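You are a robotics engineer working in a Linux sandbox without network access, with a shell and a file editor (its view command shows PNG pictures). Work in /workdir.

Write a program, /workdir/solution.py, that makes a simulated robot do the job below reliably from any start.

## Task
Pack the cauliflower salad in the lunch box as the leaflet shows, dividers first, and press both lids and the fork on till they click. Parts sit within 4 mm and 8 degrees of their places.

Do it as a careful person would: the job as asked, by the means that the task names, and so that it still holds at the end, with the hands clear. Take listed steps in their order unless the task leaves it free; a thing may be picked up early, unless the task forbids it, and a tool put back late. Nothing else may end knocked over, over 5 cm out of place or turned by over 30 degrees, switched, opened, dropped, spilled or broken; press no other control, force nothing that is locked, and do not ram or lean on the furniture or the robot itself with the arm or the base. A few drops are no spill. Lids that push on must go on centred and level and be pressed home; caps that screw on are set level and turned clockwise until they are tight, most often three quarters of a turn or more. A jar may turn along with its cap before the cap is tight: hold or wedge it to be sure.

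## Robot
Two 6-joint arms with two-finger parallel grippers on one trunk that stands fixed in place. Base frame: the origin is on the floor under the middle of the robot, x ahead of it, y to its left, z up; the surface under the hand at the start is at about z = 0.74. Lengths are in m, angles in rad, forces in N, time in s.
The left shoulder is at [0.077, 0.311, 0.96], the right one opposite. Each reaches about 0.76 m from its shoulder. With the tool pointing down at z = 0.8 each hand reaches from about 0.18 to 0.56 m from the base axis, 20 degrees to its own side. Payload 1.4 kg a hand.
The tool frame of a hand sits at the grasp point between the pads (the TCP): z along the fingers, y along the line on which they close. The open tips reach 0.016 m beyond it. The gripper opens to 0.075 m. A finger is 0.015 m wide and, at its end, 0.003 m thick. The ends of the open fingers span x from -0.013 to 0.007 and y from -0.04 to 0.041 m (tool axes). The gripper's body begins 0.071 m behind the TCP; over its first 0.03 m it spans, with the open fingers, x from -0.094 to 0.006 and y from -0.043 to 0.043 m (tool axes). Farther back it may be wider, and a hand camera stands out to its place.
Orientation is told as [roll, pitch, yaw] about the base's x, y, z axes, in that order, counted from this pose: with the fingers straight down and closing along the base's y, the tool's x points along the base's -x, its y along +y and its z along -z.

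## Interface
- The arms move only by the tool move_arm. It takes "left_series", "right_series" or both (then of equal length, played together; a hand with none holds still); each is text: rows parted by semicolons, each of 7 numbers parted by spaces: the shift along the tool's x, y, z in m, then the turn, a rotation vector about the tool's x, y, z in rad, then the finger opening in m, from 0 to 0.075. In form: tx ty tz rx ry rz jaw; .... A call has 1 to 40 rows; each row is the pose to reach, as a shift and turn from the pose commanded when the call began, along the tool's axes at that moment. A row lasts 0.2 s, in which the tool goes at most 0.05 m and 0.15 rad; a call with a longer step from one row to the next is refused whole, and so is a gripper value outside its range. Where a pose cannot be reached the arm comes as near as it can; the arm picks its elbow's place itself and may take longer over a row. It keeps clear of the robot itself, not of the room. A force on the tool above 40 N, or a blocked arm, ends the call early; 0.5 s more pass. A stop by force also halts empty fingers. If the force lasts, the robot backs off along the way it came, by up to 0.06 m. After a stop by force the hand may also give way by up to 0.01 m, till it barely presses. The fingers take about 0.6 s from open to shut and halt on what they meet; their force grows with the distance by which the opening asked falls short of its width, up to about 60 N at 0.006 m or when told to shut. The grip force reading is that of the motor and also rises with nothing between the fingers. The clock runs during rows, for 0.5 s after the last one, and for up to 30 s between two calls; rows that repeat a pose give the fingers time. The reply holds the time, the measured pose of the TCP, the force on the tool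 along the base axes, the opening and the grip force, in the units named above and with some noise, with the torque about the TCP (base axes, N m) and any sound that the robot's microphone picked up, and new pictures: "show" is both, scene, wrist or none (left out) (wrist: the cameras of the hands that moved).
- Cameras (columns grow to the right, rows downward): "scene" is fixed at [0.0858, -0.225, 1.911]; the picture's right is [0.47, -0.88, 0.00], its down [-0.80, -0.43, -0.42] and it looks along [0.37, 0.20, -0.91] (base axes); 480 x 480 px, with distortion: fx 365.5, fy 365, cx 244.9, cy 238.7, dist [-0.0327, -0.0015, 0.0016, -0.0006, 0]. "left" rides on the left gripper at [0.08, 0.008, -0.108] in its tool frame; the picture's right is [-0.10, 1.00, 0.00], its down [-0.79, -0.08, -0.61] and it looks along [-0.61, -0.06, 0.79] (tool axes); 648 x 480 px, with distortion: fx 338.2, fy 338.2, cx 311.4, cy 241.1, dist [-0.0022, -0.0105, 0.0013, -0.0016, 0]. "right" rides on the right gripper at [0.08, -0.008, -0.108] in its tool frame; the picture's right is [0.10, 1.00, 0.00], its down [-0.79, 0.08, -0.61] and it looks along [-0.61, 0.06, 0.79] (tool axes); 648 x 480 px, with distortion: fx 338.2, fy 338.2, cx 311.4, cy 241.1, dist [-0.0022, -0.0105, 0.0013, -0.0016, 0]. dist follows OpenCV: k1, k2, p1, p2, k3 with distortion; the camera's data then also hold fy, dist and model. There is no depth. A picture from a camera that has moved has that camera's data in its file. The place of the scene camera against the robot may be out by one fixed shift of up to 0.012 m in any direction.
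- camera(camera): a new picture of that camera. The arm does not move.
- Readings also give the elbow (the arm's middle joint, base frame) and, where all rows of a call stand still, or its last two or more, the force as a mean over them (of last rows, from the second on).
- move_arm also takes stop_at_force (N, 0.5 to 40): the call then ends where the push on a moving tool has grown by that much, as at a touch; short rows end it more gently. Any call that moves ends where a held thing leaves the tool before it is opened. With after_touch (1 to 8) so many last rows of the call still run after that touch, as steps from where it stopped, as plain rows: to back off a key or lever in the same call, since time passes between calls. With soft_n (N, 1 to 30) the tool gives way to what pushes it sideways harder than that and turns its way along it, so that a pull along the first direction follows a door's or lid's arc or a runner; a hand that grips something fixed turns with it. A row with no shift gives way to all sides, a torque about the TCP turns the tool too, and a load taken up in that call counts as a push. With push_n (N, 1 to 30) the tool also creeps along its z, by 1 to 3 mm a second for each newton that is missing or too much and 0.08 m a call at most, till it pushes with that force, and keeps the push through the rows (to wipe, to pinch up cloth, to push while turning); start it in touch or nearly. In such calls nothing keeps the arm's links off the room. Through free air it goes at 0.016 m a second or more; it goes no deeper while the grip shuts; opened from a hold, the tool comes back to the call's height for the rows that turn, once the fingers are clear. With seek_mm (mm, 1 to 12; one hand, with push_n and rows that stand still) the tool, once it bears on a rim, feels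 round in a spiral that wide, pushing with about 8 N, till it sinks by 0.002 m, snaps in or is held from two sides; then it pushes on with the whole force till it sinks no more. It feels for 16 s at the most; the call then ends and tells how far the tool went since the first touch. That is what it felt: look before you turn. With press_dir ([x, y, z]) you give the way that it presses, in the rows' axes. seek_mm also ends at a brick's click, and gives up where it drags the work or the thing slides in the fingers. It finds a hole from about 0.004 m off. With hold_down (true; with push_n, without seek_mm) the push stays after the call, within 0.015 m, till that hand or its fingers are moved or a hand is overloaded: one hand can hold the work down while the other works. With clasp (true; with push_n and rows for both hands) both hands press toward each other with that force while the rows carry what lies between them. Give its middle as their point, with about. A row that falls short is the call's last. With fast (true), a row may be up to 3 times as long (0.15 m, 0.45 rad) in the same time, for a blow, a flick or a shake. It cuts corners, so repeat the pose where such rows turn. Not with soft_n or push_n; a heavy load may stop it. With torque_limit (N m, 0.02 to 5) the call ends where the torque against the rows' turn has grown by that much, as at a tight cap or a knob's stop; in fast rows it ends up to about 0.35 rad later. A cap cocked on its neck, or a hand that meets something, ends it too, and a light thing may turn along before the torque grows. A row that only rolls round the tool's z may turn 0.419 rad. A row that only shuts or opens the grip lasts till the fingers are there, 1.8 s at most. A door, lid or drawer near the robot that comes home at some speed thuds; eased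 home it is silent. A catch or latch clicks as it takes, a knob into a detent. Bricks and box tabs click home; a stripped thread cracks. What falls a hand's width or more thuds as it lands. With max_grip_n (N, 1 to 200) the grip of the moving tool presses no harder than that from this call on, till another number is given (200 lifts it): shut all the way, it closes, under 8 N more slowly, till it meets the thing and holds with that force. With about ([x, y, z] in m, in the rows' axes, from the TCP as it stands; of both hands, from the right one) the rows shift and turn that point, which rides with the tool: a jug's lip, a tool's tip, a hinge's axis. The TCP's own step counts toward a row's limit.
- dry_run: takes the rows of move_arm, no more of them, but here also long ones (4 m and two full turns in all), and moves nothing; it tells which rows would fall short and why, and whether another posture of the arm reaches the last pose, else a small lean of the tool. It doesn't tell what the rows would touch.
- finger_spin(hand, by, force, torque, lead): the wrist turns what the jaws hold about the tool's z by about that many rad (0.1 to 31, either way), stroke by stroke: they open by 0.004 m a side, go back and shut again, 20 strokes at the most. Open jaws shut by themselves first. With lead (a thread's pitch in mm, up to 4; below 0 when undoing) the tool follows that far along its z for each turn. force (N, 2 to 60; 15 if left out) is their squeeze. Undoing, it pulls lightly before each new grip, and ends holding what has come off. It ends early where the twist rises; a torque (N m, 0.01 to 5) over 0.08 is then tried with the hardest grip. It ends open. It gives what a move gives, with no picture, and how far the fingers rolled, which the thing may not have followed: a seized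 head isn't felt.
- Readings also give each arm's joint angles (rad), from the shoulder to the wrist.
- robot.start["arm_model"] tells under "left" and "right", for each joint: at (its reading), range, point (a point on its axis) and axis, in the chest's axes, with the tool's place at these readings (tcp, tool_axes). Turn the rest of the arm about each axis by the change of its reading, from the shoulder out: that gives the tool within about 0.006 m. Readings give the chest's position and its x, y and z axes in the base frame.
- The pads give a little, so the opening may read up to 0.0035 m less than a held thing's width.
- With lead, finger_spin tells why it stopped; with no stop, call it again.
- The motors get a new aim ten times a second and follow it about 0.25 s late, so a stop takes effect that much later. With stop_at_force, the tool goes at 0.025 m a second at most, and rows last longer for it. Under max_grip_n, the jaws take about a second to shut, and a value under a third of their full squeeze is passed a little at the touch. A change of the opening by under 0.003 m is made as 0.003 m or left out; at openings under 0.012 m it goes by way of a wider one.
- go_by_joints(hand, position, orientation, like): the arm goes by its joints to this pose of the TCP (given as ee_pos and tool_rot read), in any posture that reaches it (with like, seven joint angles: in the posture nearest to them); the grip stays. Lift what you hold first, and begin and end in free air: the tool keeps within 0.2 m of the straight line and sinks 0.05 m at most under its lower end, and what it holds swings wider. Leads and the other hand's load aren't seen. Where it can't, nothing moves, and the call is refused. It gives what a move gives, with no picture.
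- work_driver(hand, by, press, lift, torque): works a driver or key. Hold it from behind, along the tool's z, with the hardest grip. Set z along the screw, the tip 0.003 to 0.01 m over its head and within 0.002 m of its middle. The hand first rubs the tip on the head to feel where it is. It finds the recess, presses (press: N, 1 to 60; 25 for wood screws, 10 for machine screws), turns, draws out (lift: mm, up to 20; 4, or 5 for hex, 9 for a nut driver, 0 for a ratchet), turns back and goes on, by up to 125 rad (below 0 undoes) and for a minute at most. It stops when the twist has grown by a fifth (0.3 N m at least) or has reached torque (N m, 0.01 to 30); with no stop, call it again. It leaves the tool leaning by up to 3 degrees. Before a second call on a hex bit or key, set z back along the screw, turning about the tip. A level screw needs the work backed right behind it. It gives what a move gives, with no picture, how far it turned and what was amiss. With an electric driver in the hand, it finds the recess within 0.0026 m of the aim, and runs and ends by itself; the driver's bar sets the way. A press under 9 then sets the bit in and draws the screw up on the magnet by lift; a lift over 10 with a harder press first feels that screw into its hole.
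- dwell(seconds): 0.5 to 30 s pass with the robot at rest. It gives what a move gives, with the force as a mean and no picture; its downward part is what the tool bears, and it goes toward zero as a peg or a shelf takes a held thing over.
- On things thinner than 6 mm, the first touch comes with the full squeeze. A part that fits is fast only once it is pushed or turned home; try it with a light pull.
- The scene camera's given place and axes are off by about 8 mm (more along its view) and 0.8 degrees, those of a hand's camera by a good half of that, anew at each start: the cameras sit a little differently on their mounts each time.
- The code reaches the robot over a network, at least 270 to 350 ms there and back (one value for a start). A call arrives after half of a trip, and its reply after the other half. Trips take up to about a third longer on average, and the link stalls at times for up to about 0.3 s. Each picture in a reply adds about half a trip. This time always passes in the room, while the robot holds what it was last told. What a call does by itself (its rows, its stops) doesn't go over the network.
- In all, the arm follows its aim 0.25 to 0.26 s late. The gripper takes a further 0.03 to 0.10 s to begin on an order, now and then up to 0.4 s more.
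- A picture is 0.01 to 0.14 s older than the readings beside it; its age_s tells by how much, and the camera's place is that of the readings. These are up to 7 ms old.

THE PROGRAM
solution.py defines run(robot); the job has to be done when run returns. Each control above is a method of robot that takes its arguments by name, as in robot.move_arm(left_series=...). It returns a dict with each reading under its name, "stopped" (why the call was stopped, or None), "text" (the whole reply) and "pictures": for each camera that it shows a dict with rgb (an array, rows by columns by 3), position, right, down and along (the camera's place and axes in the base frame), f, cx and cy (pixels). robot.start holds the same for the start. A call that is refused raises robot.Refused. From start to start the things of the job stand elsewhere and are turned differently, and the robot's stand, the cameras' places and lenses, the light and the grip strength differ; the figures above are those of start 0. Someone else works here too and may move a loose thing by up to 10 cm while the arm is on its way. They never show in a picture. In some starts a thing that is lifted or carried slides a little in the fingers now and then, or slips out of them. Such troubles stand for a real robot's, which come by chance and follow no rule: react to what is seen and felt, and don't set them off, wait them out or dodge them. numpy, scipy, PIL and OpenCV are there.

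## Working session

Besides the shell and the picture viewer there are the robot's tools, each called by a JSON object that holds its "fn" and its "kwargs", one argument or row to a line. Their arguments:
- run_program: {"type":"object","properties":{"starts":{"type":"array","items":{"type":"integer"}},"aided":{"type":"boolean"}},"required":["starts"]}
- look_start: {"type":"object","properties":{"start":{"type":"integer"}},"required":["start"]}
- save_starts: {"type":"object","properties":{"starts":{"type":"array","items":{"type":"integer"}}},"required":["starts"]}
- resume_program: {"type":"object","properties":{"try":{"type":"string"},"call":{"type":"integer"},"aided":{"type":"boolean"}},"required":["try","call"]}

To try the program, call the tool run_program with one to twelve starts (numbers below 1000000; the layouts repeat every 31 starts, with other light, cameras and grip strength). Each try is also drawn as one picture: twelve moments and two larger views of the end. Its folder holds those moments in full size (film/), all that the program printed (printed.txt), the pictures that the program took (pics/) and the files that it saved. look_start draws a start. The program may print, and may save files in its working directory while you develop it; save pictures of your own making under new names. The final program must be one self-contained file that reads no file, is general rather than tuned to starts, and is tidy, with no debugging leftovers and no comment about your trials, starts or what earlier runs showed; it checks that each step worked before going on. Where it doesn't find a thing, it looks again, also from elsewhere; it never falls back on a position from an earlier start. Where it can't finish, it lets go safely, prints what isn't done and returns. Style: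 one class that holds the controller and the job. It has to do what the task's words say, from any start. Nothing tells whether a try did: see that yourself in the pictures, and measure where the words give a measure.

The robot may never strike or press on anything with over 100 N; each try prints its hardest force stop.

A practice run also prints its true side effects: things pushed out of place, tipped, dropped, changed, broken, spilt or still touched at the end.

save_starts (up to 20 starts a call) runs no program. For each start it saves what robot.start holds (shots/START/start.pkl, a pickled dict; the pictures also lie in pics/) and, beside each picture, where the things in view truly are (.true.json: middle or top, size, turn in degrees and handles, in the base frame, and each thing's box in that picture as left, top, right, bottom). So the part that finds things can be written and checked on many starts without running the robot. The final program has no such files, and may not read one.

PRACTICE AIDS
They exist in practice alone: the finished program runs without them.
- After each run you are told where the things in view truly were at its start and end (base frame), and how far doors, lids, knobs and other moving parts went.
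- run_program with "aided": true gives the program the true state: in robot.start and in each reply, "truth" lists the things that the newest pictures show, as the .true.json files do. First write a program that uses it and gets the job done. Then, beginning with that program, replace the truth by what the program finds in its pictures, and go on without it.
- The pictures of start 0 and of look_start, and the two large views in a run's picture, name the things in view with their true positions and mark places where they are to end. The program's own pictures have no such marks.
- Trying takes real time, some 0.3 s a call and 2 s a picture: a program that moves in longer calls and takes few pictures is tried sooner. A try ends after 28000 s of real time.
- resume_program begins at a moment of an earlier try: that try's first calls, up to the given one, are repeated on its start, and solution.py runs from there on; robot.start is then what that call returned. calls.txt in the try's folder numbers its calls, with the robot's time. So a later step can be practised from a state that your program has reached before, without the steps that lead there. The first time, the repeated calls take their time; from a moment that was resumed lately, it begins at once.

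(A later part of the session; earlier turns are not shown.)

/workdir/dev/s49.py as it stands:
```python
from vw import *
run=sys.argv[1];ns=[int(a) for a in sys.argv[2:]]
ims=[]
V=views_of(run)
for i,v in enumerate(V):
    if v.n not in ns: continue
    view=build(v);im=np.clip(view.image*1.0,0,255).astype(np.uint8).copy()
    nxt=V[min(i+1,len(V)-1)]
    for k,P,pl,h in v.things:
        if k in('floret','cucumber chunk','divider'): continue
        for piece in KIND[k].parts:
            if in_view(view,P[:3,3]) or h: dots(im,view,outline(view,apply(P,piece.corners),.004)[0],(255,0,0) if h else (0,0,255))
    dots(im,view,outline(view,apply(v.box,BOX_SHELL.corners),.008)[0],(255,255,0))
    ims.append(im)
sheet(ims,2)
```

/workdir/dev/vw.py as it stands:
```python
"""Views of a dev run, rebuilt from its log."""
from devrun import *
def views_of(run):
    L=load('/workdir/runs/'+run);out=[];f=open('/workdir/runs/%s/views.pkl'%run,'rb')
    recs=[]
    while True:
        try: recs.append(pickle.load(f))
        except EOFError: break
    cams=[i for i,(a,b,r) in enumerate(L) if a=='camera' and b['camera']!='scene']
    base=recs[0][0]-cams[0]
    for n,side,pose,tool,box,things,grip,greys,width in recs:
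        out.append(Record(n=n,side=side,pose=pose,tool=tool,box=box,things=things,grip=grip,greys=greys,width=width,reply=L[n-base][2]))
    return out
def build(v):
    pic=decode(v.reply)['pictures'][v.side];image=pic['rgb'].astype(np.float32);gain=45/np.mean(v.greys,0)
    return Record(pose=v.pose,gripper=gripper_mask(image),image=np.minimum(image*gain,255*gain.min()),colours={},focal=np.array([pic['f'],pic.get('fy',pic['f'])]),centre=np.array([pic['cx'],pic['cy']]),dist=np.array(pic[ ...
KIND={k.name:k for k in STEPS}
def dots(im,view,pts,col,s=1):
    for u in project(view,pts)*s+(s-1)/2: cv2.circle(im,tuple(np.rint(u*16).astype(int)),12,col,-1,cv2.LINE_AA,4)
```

```bash
cd /workdir && grep -v "confirm floret 3" runs/024_start31/printed.txt | head -135 | cut -c1-150
```

```text
53 SURVEY
72   missing [] unsure ['cucumber chunk', 'floret', 'floret', 'floret']
72 PICK divider [ 0.436 -0.415] right cost0.0 direct
74   confirm divider 1 sc1.00 seen0.83 d [-1.6, 2.6, -0.2] e[-2.8, 1.4, -0.2] t0/0
81   down [-1.7, 0.1, -0.9] [0.5, 0.2, -0.4] att [-89.0, 7.0, 0.0] F [-0.0, -0.0, 2.0]
85   grip sc0.81 seen0.56 w 2.5 d [-1.7, -0.3, -0.8] [-0.0, -0.2, 0.0] e[-1.8, -0.9, 1.0] t0/0
94   down [-2.3, -1.3, 0.6] [0.5, 0.1, -0.0] att [-5.0, 7.0, -0.0] F [2.0, -1.0, 4.0]
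94   let go est[-2.2, -1.4, 0.5] t0 F [2.0, -1.0, 4.0]
97   confirm divider 1 sc0.99 seen0.74 d [-1.3, -0.7, -0.1] est[-1.3, -0.9, -0.1] t0 TRUE[1.0, -0.4, 0.3] t0
97 PICK divider [ 0.392 -0.416] right cost0.0 direct
99   confirm divider 1 sc1.00 seen0.85 d [-6.5, 0.5, -0.1] e[-2.3, -0.5, -1.1] t0/3
108   down [-0.8, -0.4, -0.4] [-1.0, -0.4, -0.3] att [-90.0, 7.0, 0.0] F [1.0, 0.0, 2.0]
112   grip sc0.81 seen0.52 w 2.5 d [-0.5, -0.1, 0.0] [0.0, 0.1, 0.0] e[-0.5, -0.8, -1.4] t0/1
121   down [-0.7, 1.0, 0.0] [-0.4, 0.3, 0.2] att [-5.0, 9.0, 1.0] F [1.0, -1.0, 4.0]
121   let go est[-0.8, 0.8, -0.0] t0 F [1.0, -1.0, 4.0]
124   confirm divider 1 sc1.00 seen0.74 d [-1.0, 1.0, -0.1] est[-1.1, 0.9, -0.1] t0 TRUE[0.2, -0.2, 0.3] t0
124 DONE divider
124 STUDY floret [0.379 0.165]
131   studied [0.78, 0.29, 0.38, 0.25, 0.23, 0.29, 0.25, 0.38, 0.19] e[2.6, -0.6, 0.9] t0/0
131 STUDY floret [0.444 0.286]
137   studied [0.78, 0.79, 0.21, 0.3, 0.24, 0.26, 0.45, 0.25, 0.32, 0.36] e[3.2, 0.4, 1.9] t5/0
137 STUDY floret [0.55  0.207]
143   studied [0.87, 0.21, 0.39, 0.31, 0.26, 0.38, 0.23, 0.29, 0.31] e[2.1, 0.1, 0.8] t0/0
143 PICK floret [0.481 0.01 ] right cost3.0 direct
146   confirm floret 1 sc0.96 seen1.00 d [0.0, 1.3, -0.1] e[1.6, 0.3, 0.2] t0/0
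153   down [-1.5, -0.9, -1.8] [0.4, -0.2, 0.2] att [45.0, 15.0, -11.0] F [1.0, 1.0, 2.0]
157   grip sc0.63 seen0.91 w 36.4 d [-0.2, -0.0, -0.1] [-0.0, 0.0, 0.0] e[0.2, 0.8, 0.4] t0/1
157   box sh0.92 seen0.09 d [-0.7, -0.2, 0.9] -0.2 z 0.2 e [0.6, -1.9]
161   grip sc0.64 seen0.91 w 36.4 d [-0.0, 0.0, 0.1] [0.0, 0.0, -0.0] e[0.2, 1.3, 1.1] t0/1
167   box sh0.70 seen0.04 d [0.5, -0.6, -0.3] 0.1 z -0.2 e [0.4, -1.9]
168   down [-0.9, 0.3, -1.1] [-0.7, 0.4, 0.4] att [85.0, 15.0, -11.0] F [-8.0, -4.0, 1.0]
170   let go est[0.4, -0.5, 0.4] t0 F [-5.0, -3.0, 1.0]
173   confirm floret 1 sc0.95 seen1.00 d [0.7, -1.1, -0.1] est[0.8, -1.1, -0.1] t0 TRUE[0.4, -4.2, 0.3] t0
173 PICK floret [0.381 0.012] right cost2.5 direct
175   confirm floret 1 sc0.97 seen1.00 d [-1.7, 0.4, -0.0] e[-1.1, -0.6, 1.0] t0/0
181   down [-0.2, -0.5, -0.2] [-0.1, 0.3, -0.2] att [15.0, 7.0, -11.0] F [-0.0, -1.0, 2.0]
185   grip sc0.63 seen0.80 w 37.1 d [-0.0, -0.0, -0.0] [-0.0, -0.0, 0.0] e[0.1, -2.9, 0.5] t0/1
185   box sh0.45 seen0.07 d [-0.3, 0.6, -1.1] -0.1 z -1.1 e [-0.3, -1.1]
189   grip sc0.62 seen0.76 w 37.1 d [0.0, -0.0, 0.0] [-0.0, -0.0, 0.0] e[-1.4, -2.5, 0.5] t0/0
200   down [1.2, 1.0, 0.8] [-0.1, 0.1, 0.5] att [85.0, 7.0, -11.0] F [-4.0, -2.0, 2.0]
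203   let go est[-0.1, -0.5, 2.4] t0 F [-5.0, -2.0, 1.0]
206   confirm floret 1 sc0.93 seen0.77 d [0.6, 2.0, 0.1] est[0.4, 2.1, 0.1] t0 TRUE[0.3, 1.8, 0.3] t0
206 PICK floret [0.379 0.166] right cost3.0 direct
208   confirm floret 1 sc0.96 seen1.00 d [-2.4, 1.2, -0.0] e[0.2, 0.7, 0.9] t0/0
215   down [0.3, 0.7, 0.5] [0.6, 0.3, -0.2] att [30.0, 22.0, 11.0] F [1.0, 0.0, 3.0]
219   grip sc0.69 seen0.96 w 38.2 d [-0.1, 0.1, 0.1] [0.0, 0.0, -0.0] e[0.4, 0.2, 0.7] t0/1
219   box sh1.00 seen0.06 d [-1.6, 0.9, 0.2] 0.1 z -0.2 e [-1.4, -0.6]
223   grip sc0.67 seen0.99 w 38.2 d [-0.0, 0.1, 0.2] [0.0, 0.0, -0.0] e[0.1, 1.0, 0.5] t0/1
223   box sh1.00 seen0.08 d [-1.3, 1.8, 1.0] -0.0 z -0.4 e [-1.5, 0.1]
227   grip sc0.67 seen0.99 w 38.2 d [-0.0, 0.1, 0.2] [0.0, 0.0, -0.0] e[0.4, 0.9, 0.3] t0/1
227   box sh1.00 seen0.08 d [-1.2, 1.5, 0.8] 0.0 z -0.3 e [-1.6, -0.1]
231   grip sc0.66 seen0.96 w 38.2 d [-0.1, 0.0, 0.1] [0.0, 0.0, -0.0] e[0.3, 1.3, -0.1] t0/0
231   box sh1.00 seen0.08 d [-1.2, 1.1, 0.6] -0.1 z -0.6 e [-1.4, -0.3]
233   PUT FAILED
235   grip sc0.67 seen0.99 w 38.2 d [-0.1, 0.1, 0.1] [0.0, 0.0, -0.0] e[-0.1, 2.0, 0.0] t0/1
235   box sh1.00 seen0.08 d [-1.1, 1.6, 1.2] -0.1 z -0.2 e [-1.3, 0.1]
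239   grip sc0.67 seen1.00 w 38.2 d [-0.1, 0.1, 0.1] [0.0, 0.0, -0.0] e[0.5, 1.9, -0.5] t0/1
239   box sh1.00 seen0.08 d [-0.9, 1.2, 0.8] -0.0 z -0.3 e [-1.3, -0.1]
243   grip sc0.65 seen0.96 w 38.2 d [-0.1, 0.1, 0.1] [0.0, 0.0, -0.0] e[-0.2, 2.2, -0.1] t0/1
243   box sh1.00 seen0.08 d [-1.0, 1.4, 0.9] -0.1 z -0.3 e [-1.4, 0.0]
247   grip sc0.66 seen0.93 w 38.2 d [-0.0, 0.1, 0.1] [0.0, 0.0, -0.0] e[-0.2, 1.5, 0.2] t0/1
247   box sh0.98 seen0.08 d [-1.1, 1.5, 0.9] 0.0 z -0.4 e [-1.5, -0.1]
249   PUT FAILED
251   grip sc0.93 seen1.00 w 38.2 d [-0.2, 0.1, -0.2] [0.0, 0.0, -0.0] e[1.4, 1.5, 0.5] t1/1
256   down [0.9, 1.2, 1.1] [-0.5, 0.5, 0.3] att [30.0, 23.0, 12.0] F [-0.0, -0.0, 3.0]
258 STUDY floret [0.33 0.  ]
265   studied [0.83, 0.27, 0.23, 0.26, 0.26, 0.23, 0.32, 0.25, 0.22] e[0.9, -0.8, 0.6] t0/0
265 PICK floret [0.55  0.207] left cost3.9 [0.41 0.02]
267   confirm floret 1 sc0.87 seen1.00 d [-1.3, 1.0, -0.0] e[0.8, 1.1, 0.8] t0/0
273   down [-3.4, 1.5, -2.9] [1.0, 0.3, 0.2] att [-120.0, -15.0, 0.0] F [-2.0, 1.0, 2.0]
278   grip sc0.81 seen1.00 w 37.8 d [0.0, 0.0, 0.2] [-0.0, 0.0, -0.0] e[1.7, 0.4, 0.7] t0/1
282   down [-2.0, 1.2, 0.4] [0.3, -0.1, 0.5] att [45.0, -16.0, -0.0] F [2.0, -0.0, 4.0]
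/workdir/dev/job.py:951: RuntimeWarning: Mean of empty slice.
  arm.greys.append(image[cv2.erode(gripper, disc(6)) > 0].mean(0))
numpy/_core/_methods.py:136: RuntimeWarning: invalid va
  ret = um.true_divide(
285   confirm floret 1 sc0.19 seen1.00 d [-1.9, 1.3, -0.0] e[3.5, -1.0, -0.3] t0/0
285 STUDY floret [0.41 0.02]
291   studied [0.84, 0.27, 0.23, 0.29, 0.26, 0.26, 0.34, 0.26, 0.27] e[1.4, -0.6, 0.6] t0/0
291 PICK floret [0.407 0.02 ] right cost2.4 direct
295   confirm floret 1 sc0.96 seen1.00 d [-0.6, 1.5, -0.0] e[0.8, 1.0, 0.6] t0/0
304   down [-0.5, 0.3, -0.7] [0.3, 0.7, -0.2] att [135.0, -15.0, -0.0] F [-0.0, -1.0, 2.0]
309   grip sc0.79 seen0.83 w 37.1 d [-0.1, -0.0, 0.2] [-0.0, 0.0, -0.0] e[0.1, -0.7, -0.5] t0/0
325   down [-0.2, -0.1, -1.2] [0.0, 0.7, -0.0] att [-50.0, -14.0, 0.0] F [-8.0, -2.0, 2.0]
325   let go est[-0.3, -0.1, 0.3] t0 F [-8.0, -2.0, 2.0]
328   confirm floret 1 sc0.99 seen1.00 d [-1.8, -1.2, -0.0] est[-1.7, -1.4, -0.0] t0 TRUE[-2.4, -1.9, 0.3] t0
328 PICK floret [0.444 0.289] left cost3.8 direct
331   confirm floret 1 sc0.90 seen1.00 d [-1.8, 0.4, -0.1] e[1.3, 0.8, 1.9] t5/0
340   down [-0.7, -0.3, -0.9] [0.0, 0.2, 0.2] att [-90.0, 17.0, -9.0] F [-0.0, 0.0, 2.0]
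344   grip sc0.76 seen1.00 w 36.7 d [0.5, 0.0, 0.5] [-0.0, 0.0, 0.0] e[0.1, 0.8, 0.5] t0/6
352   down [2.8, -3.3, 6.9] [0.0, -1.5, -0.8] att [-6.0, 23.0, -12.0] F [-2.0, 2.0, 2.0]
356   let go est[1.0, -0.8, 2.0] t1 F [-4.0, 5.0, 2.0]
359   confirm floret 1 sc0.82 seen0.64 d [3.4, -2.0, 0.2] est[3.6, -1.7, 0.2] t0 TRUE[5.2, -1.4, 0.3] t0
359 INSPECT 1
366 PICK floret [ 0.457 -0.122] right cost2.5 direct
368   confirm floret 1 sc0.97 seen0.66 d [-0.8, 0.9, 0.1] est[5.6, -1.0, 0.4] t0 TRUE[5.3, -1.4, 0.3] t0
374   down [-3.4, -1.3, -2.3] [-0.6, 0.6, -0.2] att [85.0, 15.0, 12.0] F [-4.0, -1.0, 2.0]
378   grip sc0.71 seen0.85 w 38.9 d [-0.2, -0.1, 0.2] [-0.0, 0.0, 0.0] e[-0.5, 0.2, 0.6] t0/1
390   down [-1.6, -0.6, -0.4] [-0.3, 0.6, 0.1] att [85.0, 14.0, 11.0] F [-1.0, -1.0, 3.0]
394   let go est[-1.6, -0.7, 1.1] t0 F [-0.0, -1.0, 4.0]
397   confirm floret 1 sc0.95 seen0.69 d [-1.0, 0.8, 0.1] est[-1.0, 0.7, 0.1] t0 TRUE[-1.7, -0.9, 0.3] t0
397 PICK floret [0.504 0.383] left cost1.7 direct
400   confirm floret 1 sc0.86 seen1.00 d [-1.2, 0.9, -0.1] e[3.3, -0.5, -0.2] t0/0
408   down [-5.0, -1.6, -4.2] [-0.1, 1.6, -0.1] att [-45.0, 30.0, 11.0] F [-1.0, 0.0, 3.0]
412   grip sc0.59 seen0.94 w 37.1 d [-0.1, 0.0, 0.1] [0.0, 0.0, -0.0] e[-0.0, -2.7, -1.6] t0/0
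422   down [-2.4, 0.8, -2.8] [0.7, 0.2, 0.1] att [-95.0, 29.0, 11.0] F [-1.0, 1.0, 2.0]
426   let go est[0.4, 0.0, 8.5] t0 F [5.0, -3.0, -3.0]
   ! 427 move_arm ["left hand out of reach, approached as far as the arm can: row 1 (row 1: the arm can't take that pose from this posture; short by 0
431   confirm floret 1 sc0.87 seen0.49 d [-1.2, 3.5, -0.3] est[-1.6, 3.4, -0.3] t0 TRUE[-3.0, 4.9, 0.3] t0
431 INSPECT 1
438 PICK floret [ 0.5   -0.069] right cost1.0 direct
440   confirm floret 1 sc0.97 seen1.00 d [-0.3, 0.2, 0.0] est[-1.9, 4.9, -0.1] t0 TRUE[-2.7, 4.9, 0.3] t0
446   down [1.3, 0.6, 3.2] [-0.2, -0.1, 0.1] att [85.0, 22.0, 0.0] F [-0.0, -0.0, 2.0]
450   grip sc0.76 seen0.93 w 38.5 d [-0.1, -0.0, -0.0] [-0.0, -0.0, 0.0] e[0.4, 0.4, -0.3] t0/0
457   down [0.0, 0.2, 1.3] [-0.9, -1.0, 0.3] att [85.0, 23.0, 0.0] F [7.0, 3.0, -1.0]
458   let go est[0.1, 0.0, 2.9] t0 F [8.0, 3.0, -2.0]
461   confirm floret 1 sc0.96 seen1.00 d [0.5, -0.9, 0.0] est[0.6, -0.8, 0.0] t0 TRUE[-0.1, -0.9, 0.3] t0
461 PICK floret [ 0.33  -0.002] right cost0.0 direct
463   confirm floret 1 sc0.97 seen1.00 d [0.1, 1.4, 0.1] e[1.0, 0.6, 0.7] t0/0
472   down [-0.1, -0.5, -0.4] [0.1, -0.3, -0.2] att [30.0, 15.0, -0.0] F [0.0, -1.0, 3.0]
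476   grip sc0.67 seen0.86 w 37.8 d [-0.2, 0.0, -0.0] [0.0, 0.0, -0.0] e[0.8, 0.3, 0.4] t0/0
484   down [0.4, 0.0, 0.5] [-1.6, -0.1, -0.8] att [85.0, 15.0, 0.0] F [0.0, -0.0, 2.0]
485   let go est[0.1, -0.3, 1.8] t1 F [-1.0, -0.0, 2.0]
488   confirm floret 1 sc0.97 seen0.69 d [0.1, 0.4, 0.0] est[0.0, 0.4, 0.0] t0 TRUE[-0.5, -0.1, 0.3] t0
488 INSPECT 6
494 PICK floret [ 0.554 -0.082] right cost6.5 direct
496   box sh0.69 seen0.10 d [-0.5, -1.2, -0.4] -0.4 z -0.8 e [-1.3, -1.7]
496   confirm floret 1 sc0.89 seen0.99 d [-0.8, -0.8, -0.1] est[1.6, -3.6, -0.1] t0 TRUE[1.8, -3.4, 0.3] t0
504   down [5.1, 1.4, 26.0] [-0.1, -1.8, -0.2] att [100.0, 15.0, -11.0] F [-1.0, -0.0, 10.0]
506   PICK FAILED w 46.8
506 STUDY floret [ 0.553 -0.083]
512   box sh0.60 seen0.07 d [0.2, 0.5, -1.3] -0.1 z -1.2 e [-0.6, -0.7]
512   studied [0.67, 0.19, 0.24, 0.5, 0.45, 0.2, 0.28, 0.44, 0.33] e[0.6, -1.9, -0.2] t0/0
512 PICK floret [ 0.56  -0.082] right cost6.2 direct
514   confirm floret 1 sc0.92 seen1.00 d [-0.9, 1.9, -0.0] est[1.5, -1.9, -0.3] t0 TRUE[1.0, -3.1, 0.3] t0
```

```bash
cd /workdir && grep -v "confirm floret 3\|  grip\|confirm.* e\[" runs/024_start32/printed.txt | head -130 | cut -c1-150; sed -i "s/if k in('floret','cucumber chunk','divider'): continue/if k in('floret','cucumber chunk') and not h: continue/" dev/s49.py; OMP_NUM_THREADS=1 python dev/s49.py 024_start34 87 96 107 174 193 304
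```

```text
60 SURVEY
79   missing [] unsure ['floret']
79 PICK divider [ 0.388 -0.201] right cost0.5 direct
87   down [-0.9, 0.1, -1.2] [-0.1, 0.6, 0.4] att [88.0, 30.0, 0.0] F [-0.0, 1.0, 3.0]
97   down [2.3, 1.9, 42.1] [0.9, -0.6, 0.1] att [-4.0, 30.0, -0.0] F [-2.0, -2.0, 4.0]
98   PUT FAILED
110   down [3.2, 2.9, 41.6] [-0.0, -1.2, -0.4] att [-4.0, 29.0, -0.0] F [-1.0, -1.0, 3.0]
111   PUT FAILED
119   down [1.4, 0.8, 2.0] [-0.1, 0.1, -0.1] att [90.0, 29.0, 0.0] F [0.0, 1.0, 3.0]
121 STUDY divider [0.368 0.   ]
128   studied [0.95] e[-1.5, -1.1, 1.2] t0/1
128 PICK divider [ 0.344 -0.2  ] right cost0.5 direct
139   down [-1.3, -0.3, -0.5] [-0.2, 1.2, 0.4] att [88.0, 30.0, 0.0] F [-1.0, -0.0, 2.0]
151   down [7.1, 4.4, 30.8] [0.9, -2.5, -0.3] att [-4.0, 29.0, -0.0] F [1.0, 1.0, 7.0]
152   PUT FAILED
166   down [6.9, 3.8, 29.9] [1.3, -1.8, -0.1] att [-6.0, 28.0, -0.0] F [-3.0, -2.0, 5.0]
167   PUT FAILED
177   down [0.1, 2.6, 3.2] [0.5, -0.0, -0.4] att [90.0, 29.0, 0.0] F [-0.0, 1.0, 6.0]
179 STUDY divider [0.388 0.   ]
186   studied [0.91] e[-1.5, -1.8, 2.0] t0/1
186 PICK divider [0.386 0.001] left cost0.0 direct
194   down [0.1, 0.3, -0.6] [0.5, -1.0, 0.5] att [-91.0, 15.0, 0.0] F [-1.0, 1.0, 2.0]
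209   down [-2.0, 1.0, 1.9] [0.9, 0.4, -0.1] att [-6.0, 14.0, -0.0] F [-4.0, 2.0, 4.0]
209   let go est[-2.2, 1.1, 1.9] t0 F [-4.0, 2.0, 4.0]
212   confirm divider 1 sc1.00 seen0.70 d [-2.3, -0.2, -0.2] est[-2.2, -0.4, -0.2] t0 TRUE[-1.1, -0.6, 0.3] t0
212 PICK divider [0.368 0.002] right cost0.1 direct
222   down [-0.7, 0.6, 1.3] [0.1, -0.5, 0.0] att [90.0, 22.0, -0.0] F [1.0, -0.0, 3.0]
232   down [-1.8, -1.6, 3.7] [-0.7, 0.4, -0.2] att [-6.0, 22.0, -0.0] F [-4.0, -3.0, 3.0]
236   let go est[-1.1, -1.9, 2.4] t0 F [3.0, 3.0, 7.0]
239   confirm divider 1 sc1.00 seen0.65 d [-0.2, 0.7, -0.0] est[-0.3, 0.6, -0.0] t0 TRUE[0.9, -0.2, 0.3] t0
239 DONE divider
239 STUDY floret [0.662 0.352]
246   studied [0.85, 0.8, 0.54, 0.48, 0.18, 0.26, 0.44, 0.27, 0.25, 0.34] e[-1.8, 0.6, 0.0] t0/0
246 PICK floret [0.519 0.355] left cost2.5 direct
257   down [3.1, 0.2, 1.6] [-0.4, -0.6, -0.1] att [0.0, 7.0, 11.0] F [-9.0, 0.0, 1.0]
269   box sh0.47 seen0.04 d [-0.3, 0.3, -0.4] 0.1 z -0.3 e [1.6, 0.3]
270   down [-1.0, 0.5, 0.0] [-0.2, 0.9, -0.3] att [-112.0, 8.0, 11.0] F [-2.0, 1.0, 2.0]
271   let go est[-0.5, 0.1, 1.4] t0 F [-0.0, -0.0, 1.0]
274   confirm floret 1 sc0.90 seen0.73 d [0.6, 1.9, -0.1] est[0.4, 2.0, -0.1] t0 TRUE[0.6, 1.5, 0.3] t0
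274 PICK floret [0.653 0.353] left cost2.5 direct
283   down [0.5, -0.2, 1.6] [-0.5, 0.5, -0.3] att [0.0, 45.0, 11.0] F [-1.0, 0.0, 3.0]
   ! 285 move_arm ['stopped in row 11 (left hand): the held thing left the tool; the commanded pose is now the measured one']
287   PICK FAILED w 0.0
287 STUDY floret [0.657 0.349]
293 SURVEY
312   missing [] unsure ['floret', 'floret']
312   studied [0.12, 0.0] e[0.3, -13.7, 66.4] t0/63
312 STUDY floret [0.667 0.352]
319   studied [0.39, 0.34, 0.59, 0.43, 0.37, 0.32, 0.33, 0.31, 0.4, 0.72] e[-2.0, 0.7, 0.7] t67/63
319 STUDY floret [0.36  0.514]
325   studied [0.87, 0.27, 0.23, 0.34, 0.28, 0.36, 0.39, 0.32, 0.37] e[0.4, 1.2, 0.8] t0/0
325 PICK floret [0.655 0.348] left cost9.0 direct
335   down [1.4, 0.1, 3.3] [-0.6, -0.8, -0.0] att [82.0, -14.0, -26.0] F [-11.0, -4.0, 3.0]
340   box sh0.43 seen0.07 d [2.1, -0.9, -1.4] 0.5 z -1.3 e [2.7, -1.6]
351   box sh0.00 seen0.00 d [0.0, 0.0, 1.4] 0.0 z 0.0 e [0.8, -0.6]
352   down [0.3, 0.5, -0.4] [-0.4, -0.0, 0.7] att [-6.0, 51.0, -11.0] F [-1.0, -1.0, 3.0]
354   let go est[0.9, -0.2, 6.8] t0 F [-1.0, -1.0, 2.0]
357   confirm floret 1 sc0.72 seen0.99 d [3.7, -1.6, 0.5] est[3.8, -1.2, 0.5] t0 TRUE[5.9, -0.4, 0.3] t0
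357 INSPECT 1
363 PICK floret [0.571 0.07 ] left cost6.3 direct
365   confirm floret 1 sc0.78 seen1.00 d [0.7, -0.7, -0.1] est[7.1, -1.3, 0.6] t0 TRUE[6.3, -1.0, 0.3] t0
373   down [8.5, -2.2, 21.5] [-0.9, -3.0, 0.5] att [-66.0, 44.0, 11.0] F [-3.0, 1.0, 6.0]
375   PICK FAILED w 54.4
375 STUDY floret [0.569 0.071]
381   studied [0.84, 0.39, 0.22, 0.22, 0.31, 0.5, 0.38, 0.22, 0.36] e[2.2, -0.3, -0.2] t0/0
381 PICK floret [0.572 0.07 ] left cost6.9 direct
383   confirm floret 1 sc0.78 seen0.92 d [0.3, -0.7, -0.0] est[7.3, -1.5, 0.3] t0 TRUE[5.5, -2.2, 0.3] t0
392   down [0.1, 0.2, 0.9] [-0.1, -0.7, 0.3] att [-66.0, 52.0, 6.0] F [-2.0, 0.0, 4.0]
402   box sh0.00 seen0.00 d [0.0, 0.0, -1.6] 0.0 z 0.0 e [-3.8, 3.1]
403   down [2.3, -0.6, 2.4] [-0.1, 0.1, -0.3] att [-63.0, 53.0, 6.0] F [0.0, 0.0, 3.0]
407   let go est[-0.7, -0.2, 1.5] t1 F [-0.0, 1.0, 2.0]
410   confirm floret 1 sc0.63 seen1.00 d [0.2, -2.7, 0.3] est[0.2, -2.7, 0.3] t0 TRUE[0.4, -4.4, 0.3] t0
410 INSPECT 1
416 PICK floret [0.574 0.063] left cost4.3 direct
418   confirm floret 1 sc0.76 seen1.00 d [0.1, -1.1, 0.0] est[0.9, -5.0, 0.3] t0 TRUE[0.1, -4.0, 0.3] t0
427   down [-0.2, 0.3, -0.4] [-0.4, 0.5, -0.2] att [-61.0, 52.0, 11.0] F [-1.0, 0.0, 2.0]
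438   box sh0.00 seen0.00 d [0.0, 0.0, -0.6] 0.0 z 0.0 e [-1.6, 0.6]
439   down [0.4, -0.5, 0.6] [0.1, -0.4, -0.1] att [-61.0, 52.0, 12.0] F [-1.0, 0.0, 3.0]
443   let go est[0.1, 1.0, 5.6] t1 F [-1.0, -0.0, 2.0]
446   confirm floret 1 sc0.73 seen1.00 d [0.9, 0.2, -0.1] est[0.9, 0.2, -0.1] t0 TRUE[-1.6, 2.4, 0.3] t0
446 PICK floret [0.624 0.435] left cost3.0 direct
455   down [-3.2, -0.9, -1.9] [0.4, 0.2, 0.1] att [45.0, 22.0, -11.0] F [-10.0, -2.0, 1.0]
472   down [0.8, -0.3, 0.5] [0.7, -0.7, 0.1] att [-91.0, 23.0, -12.0] F [-1.0, 1.0, 2.0]
475   let go est[0.2, 0.1, 1.0] t0 F [-5.0, 2.0, 2.0]
478   confirm floret 1 sc0.98 seen0.57 d [-0.2, 0.2, 0.0] est[-0.3, 0.2, 0.0] t0 TRUE[-0.4, 1.4, 0.3] t0
478 PICK floret [0.636 0.513] left cost3.7 direct
490   down [1.8, 1.1, 1.9] [-0.0, -0.5, 0.1] att [90.0, 15.0, -26.0] F [-10.0, -5.0, 2.0]
493   PICK FAILED w 45.2
493 STUDY floret [0.635 0.513]
499   studied [0.85, 0.35, 0.32, 0.26, 0.24, 0.39, 0.3, 0.23, 0.33] e[-1.2, 0.8, 0.2] t0/0
499 PICK floret [0.518 0.529] left cost2.5 direct
510   down [1.7, 1.2, -2.5] [-0.3, 0.4, -0.0] att [135.0, -7.0, 0.0] F [-8.0, -6.0, 1.0]
533   down [2.1, -1.1, 0.6] [0.2, -0.5, -0.5] att [43.0, -7.0, -0.0] F [-0.0, 0.0, 2.0]
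535   let go est[-0.3, -0.3, 5.2] t0 F [-2.0, 1.0, 1.0]
538   confirm floret 1 sc0.97 seen1.00 d [1.0, -0.0, 0.0] est[1.0, -0.0, 0.0] t0 TRUE[-0.2, 0.3, 0.3] t0
538 PICK floret [0.36  0.515] left cost0.2 direct
546   down [-1.2, -1.1, -1.8] [-0.8, 0.8, -0.4] att [-0.0, 15.0, 0.0] F [-0.0, -0.0, 3.0]
562   down [-1.2, 0.3, -0.6] [0.2, -0.4, 0.3] att [-92.0, 14.0, -0.0] F [-4.0, 2.0, 2.0]
563   let go est[-0.3, 0.4, 0.8] t0 F [-4.0, 2.0, 1.0]
566   confirm floret 1 sc0.93 seen0.66 d [1.2, -0.8, 0.0] est[1.3, -0.8, 0.0] t0 TRUE[0.4, -0.2, 0.3] t0
566 PICK floret [0.641 0.514] left cost1.3 direct
577   down [-4.4, -1.8, -5.7] [0.0, 0.9, 0.2] att [-0.0, 37.0, 0.0] F [-3.0, -2.0, 2.0]
587   down [0.4, -0.7, -0.1] [-0.3, -0.4, -0.5] att [-91.0, 37.0, -0.0] F [-1.0, 1.0, 2.0]
589   let go est[0.4, -0.3, 1.0] t0 F [-0.0, 1.0, 2.0]
592   confirm floret 1 sc0.87 seen0.92 d [1.1, -0.8, 0.1] est[1.1, -0.7, 0.1] t0 TRUE[0.9, 0.8, 0.3] t0
592 INSPECT 6
598 PICK floret [0.576 0.07 ] left cost8.0 direct
600   confirm floret 1 sc0.92 seen1.00 d [-0.7, -1.4, -0.0] est[2.3, 1.1, -0.1] t0 TRUE[2.7, 2.5, 0.3] t0
609   down [-1.9, 0.9, 1.4] [-0.4, 0.2, 0.3] att [-77.0, 22.0, 11.0] F [-5.0, 1.0, 5.0]
611   PUT FAILED
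611   PUT FAILED
620   down [0.6, -0.5, -0.7] [-0.5, -0.8, 0.5] att [-150.0, 23.0, 11.0] F [2.0, -1.0, 3.0]
622 STUDY floret [ 0.328 -0.1  ]
630   studied [0.95] e[0.7, -1.4, 0.9] t0/0
630 PICK floret [ 0.329 -0.097] left cost3.1 direct
643   down [-1.0, 0.8, 0.0] [0.3, 0.5, 0.1] att [-150.0, 15.0, 11.0] F [-2.0, 3.0, 2.0]
655   down [3.4, -1.3, 6.9] [-0.8, -0.7, 0.0] att [-91.0, 15.0, 11.0] F [-6.0, 2.0, 1.0]
659   let go est[1.7, -0.9, 8.4] t1 F [3.0, -2.0, -2.0]
662   confirm floret 1 sc0.92 seen1.00 d [0.3, -1.7, 0.0] est[0.3, -1.7, 0.0] t0 TRUE[0.8, -1.0, 0.3] t0
662 INSPECT 6
668 DONE floret
668 PICK cucumber chunk [0.452 0.258] left cost1.8 direct
677   down [-0.9, 0.2, 1.1] [-0.1, -0.6, -0.0] att [-90.0, 30.0, 0.0] F [0.0, -0.0, 3.0]
697   box sh0.65 seen0.06 d [0.4, -0.9, -1.2] -0.2 z -0.6 e [-0.3, 0.2]
698   down [-1.3, 0.7, -1.7] [-0.3, 0.1, 0.2] att [-81.0, 29.0, 12.0] F [2.0, -1.0, 2.0]
702   let go est[-2.4, -1.1, 6.9] t10 F [-5.0, 3.0, 0.0]
705   confirm cucumber 1 sc0.86 seen0.59 d [-1.9, 1.1, 0.1] est[-1.9, 1.0, 0.1] t0 TRUE[-1.9, 1.4, -0.0] t0
705 PICK cucumber chunk [0.54  0.277] left cost1.7 direct
716   down [1.1, 0.2, -0.2] [0.3, -0.2, 0.2] att [-90.0, 26.0, 0.0] F [0.0, -0.0, 3.0]
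720   box sh0.82 seen0.09 d [-1.3, -1.8, -1.7] 0.1 z -0.4 e [-1.3, -0.8]
```

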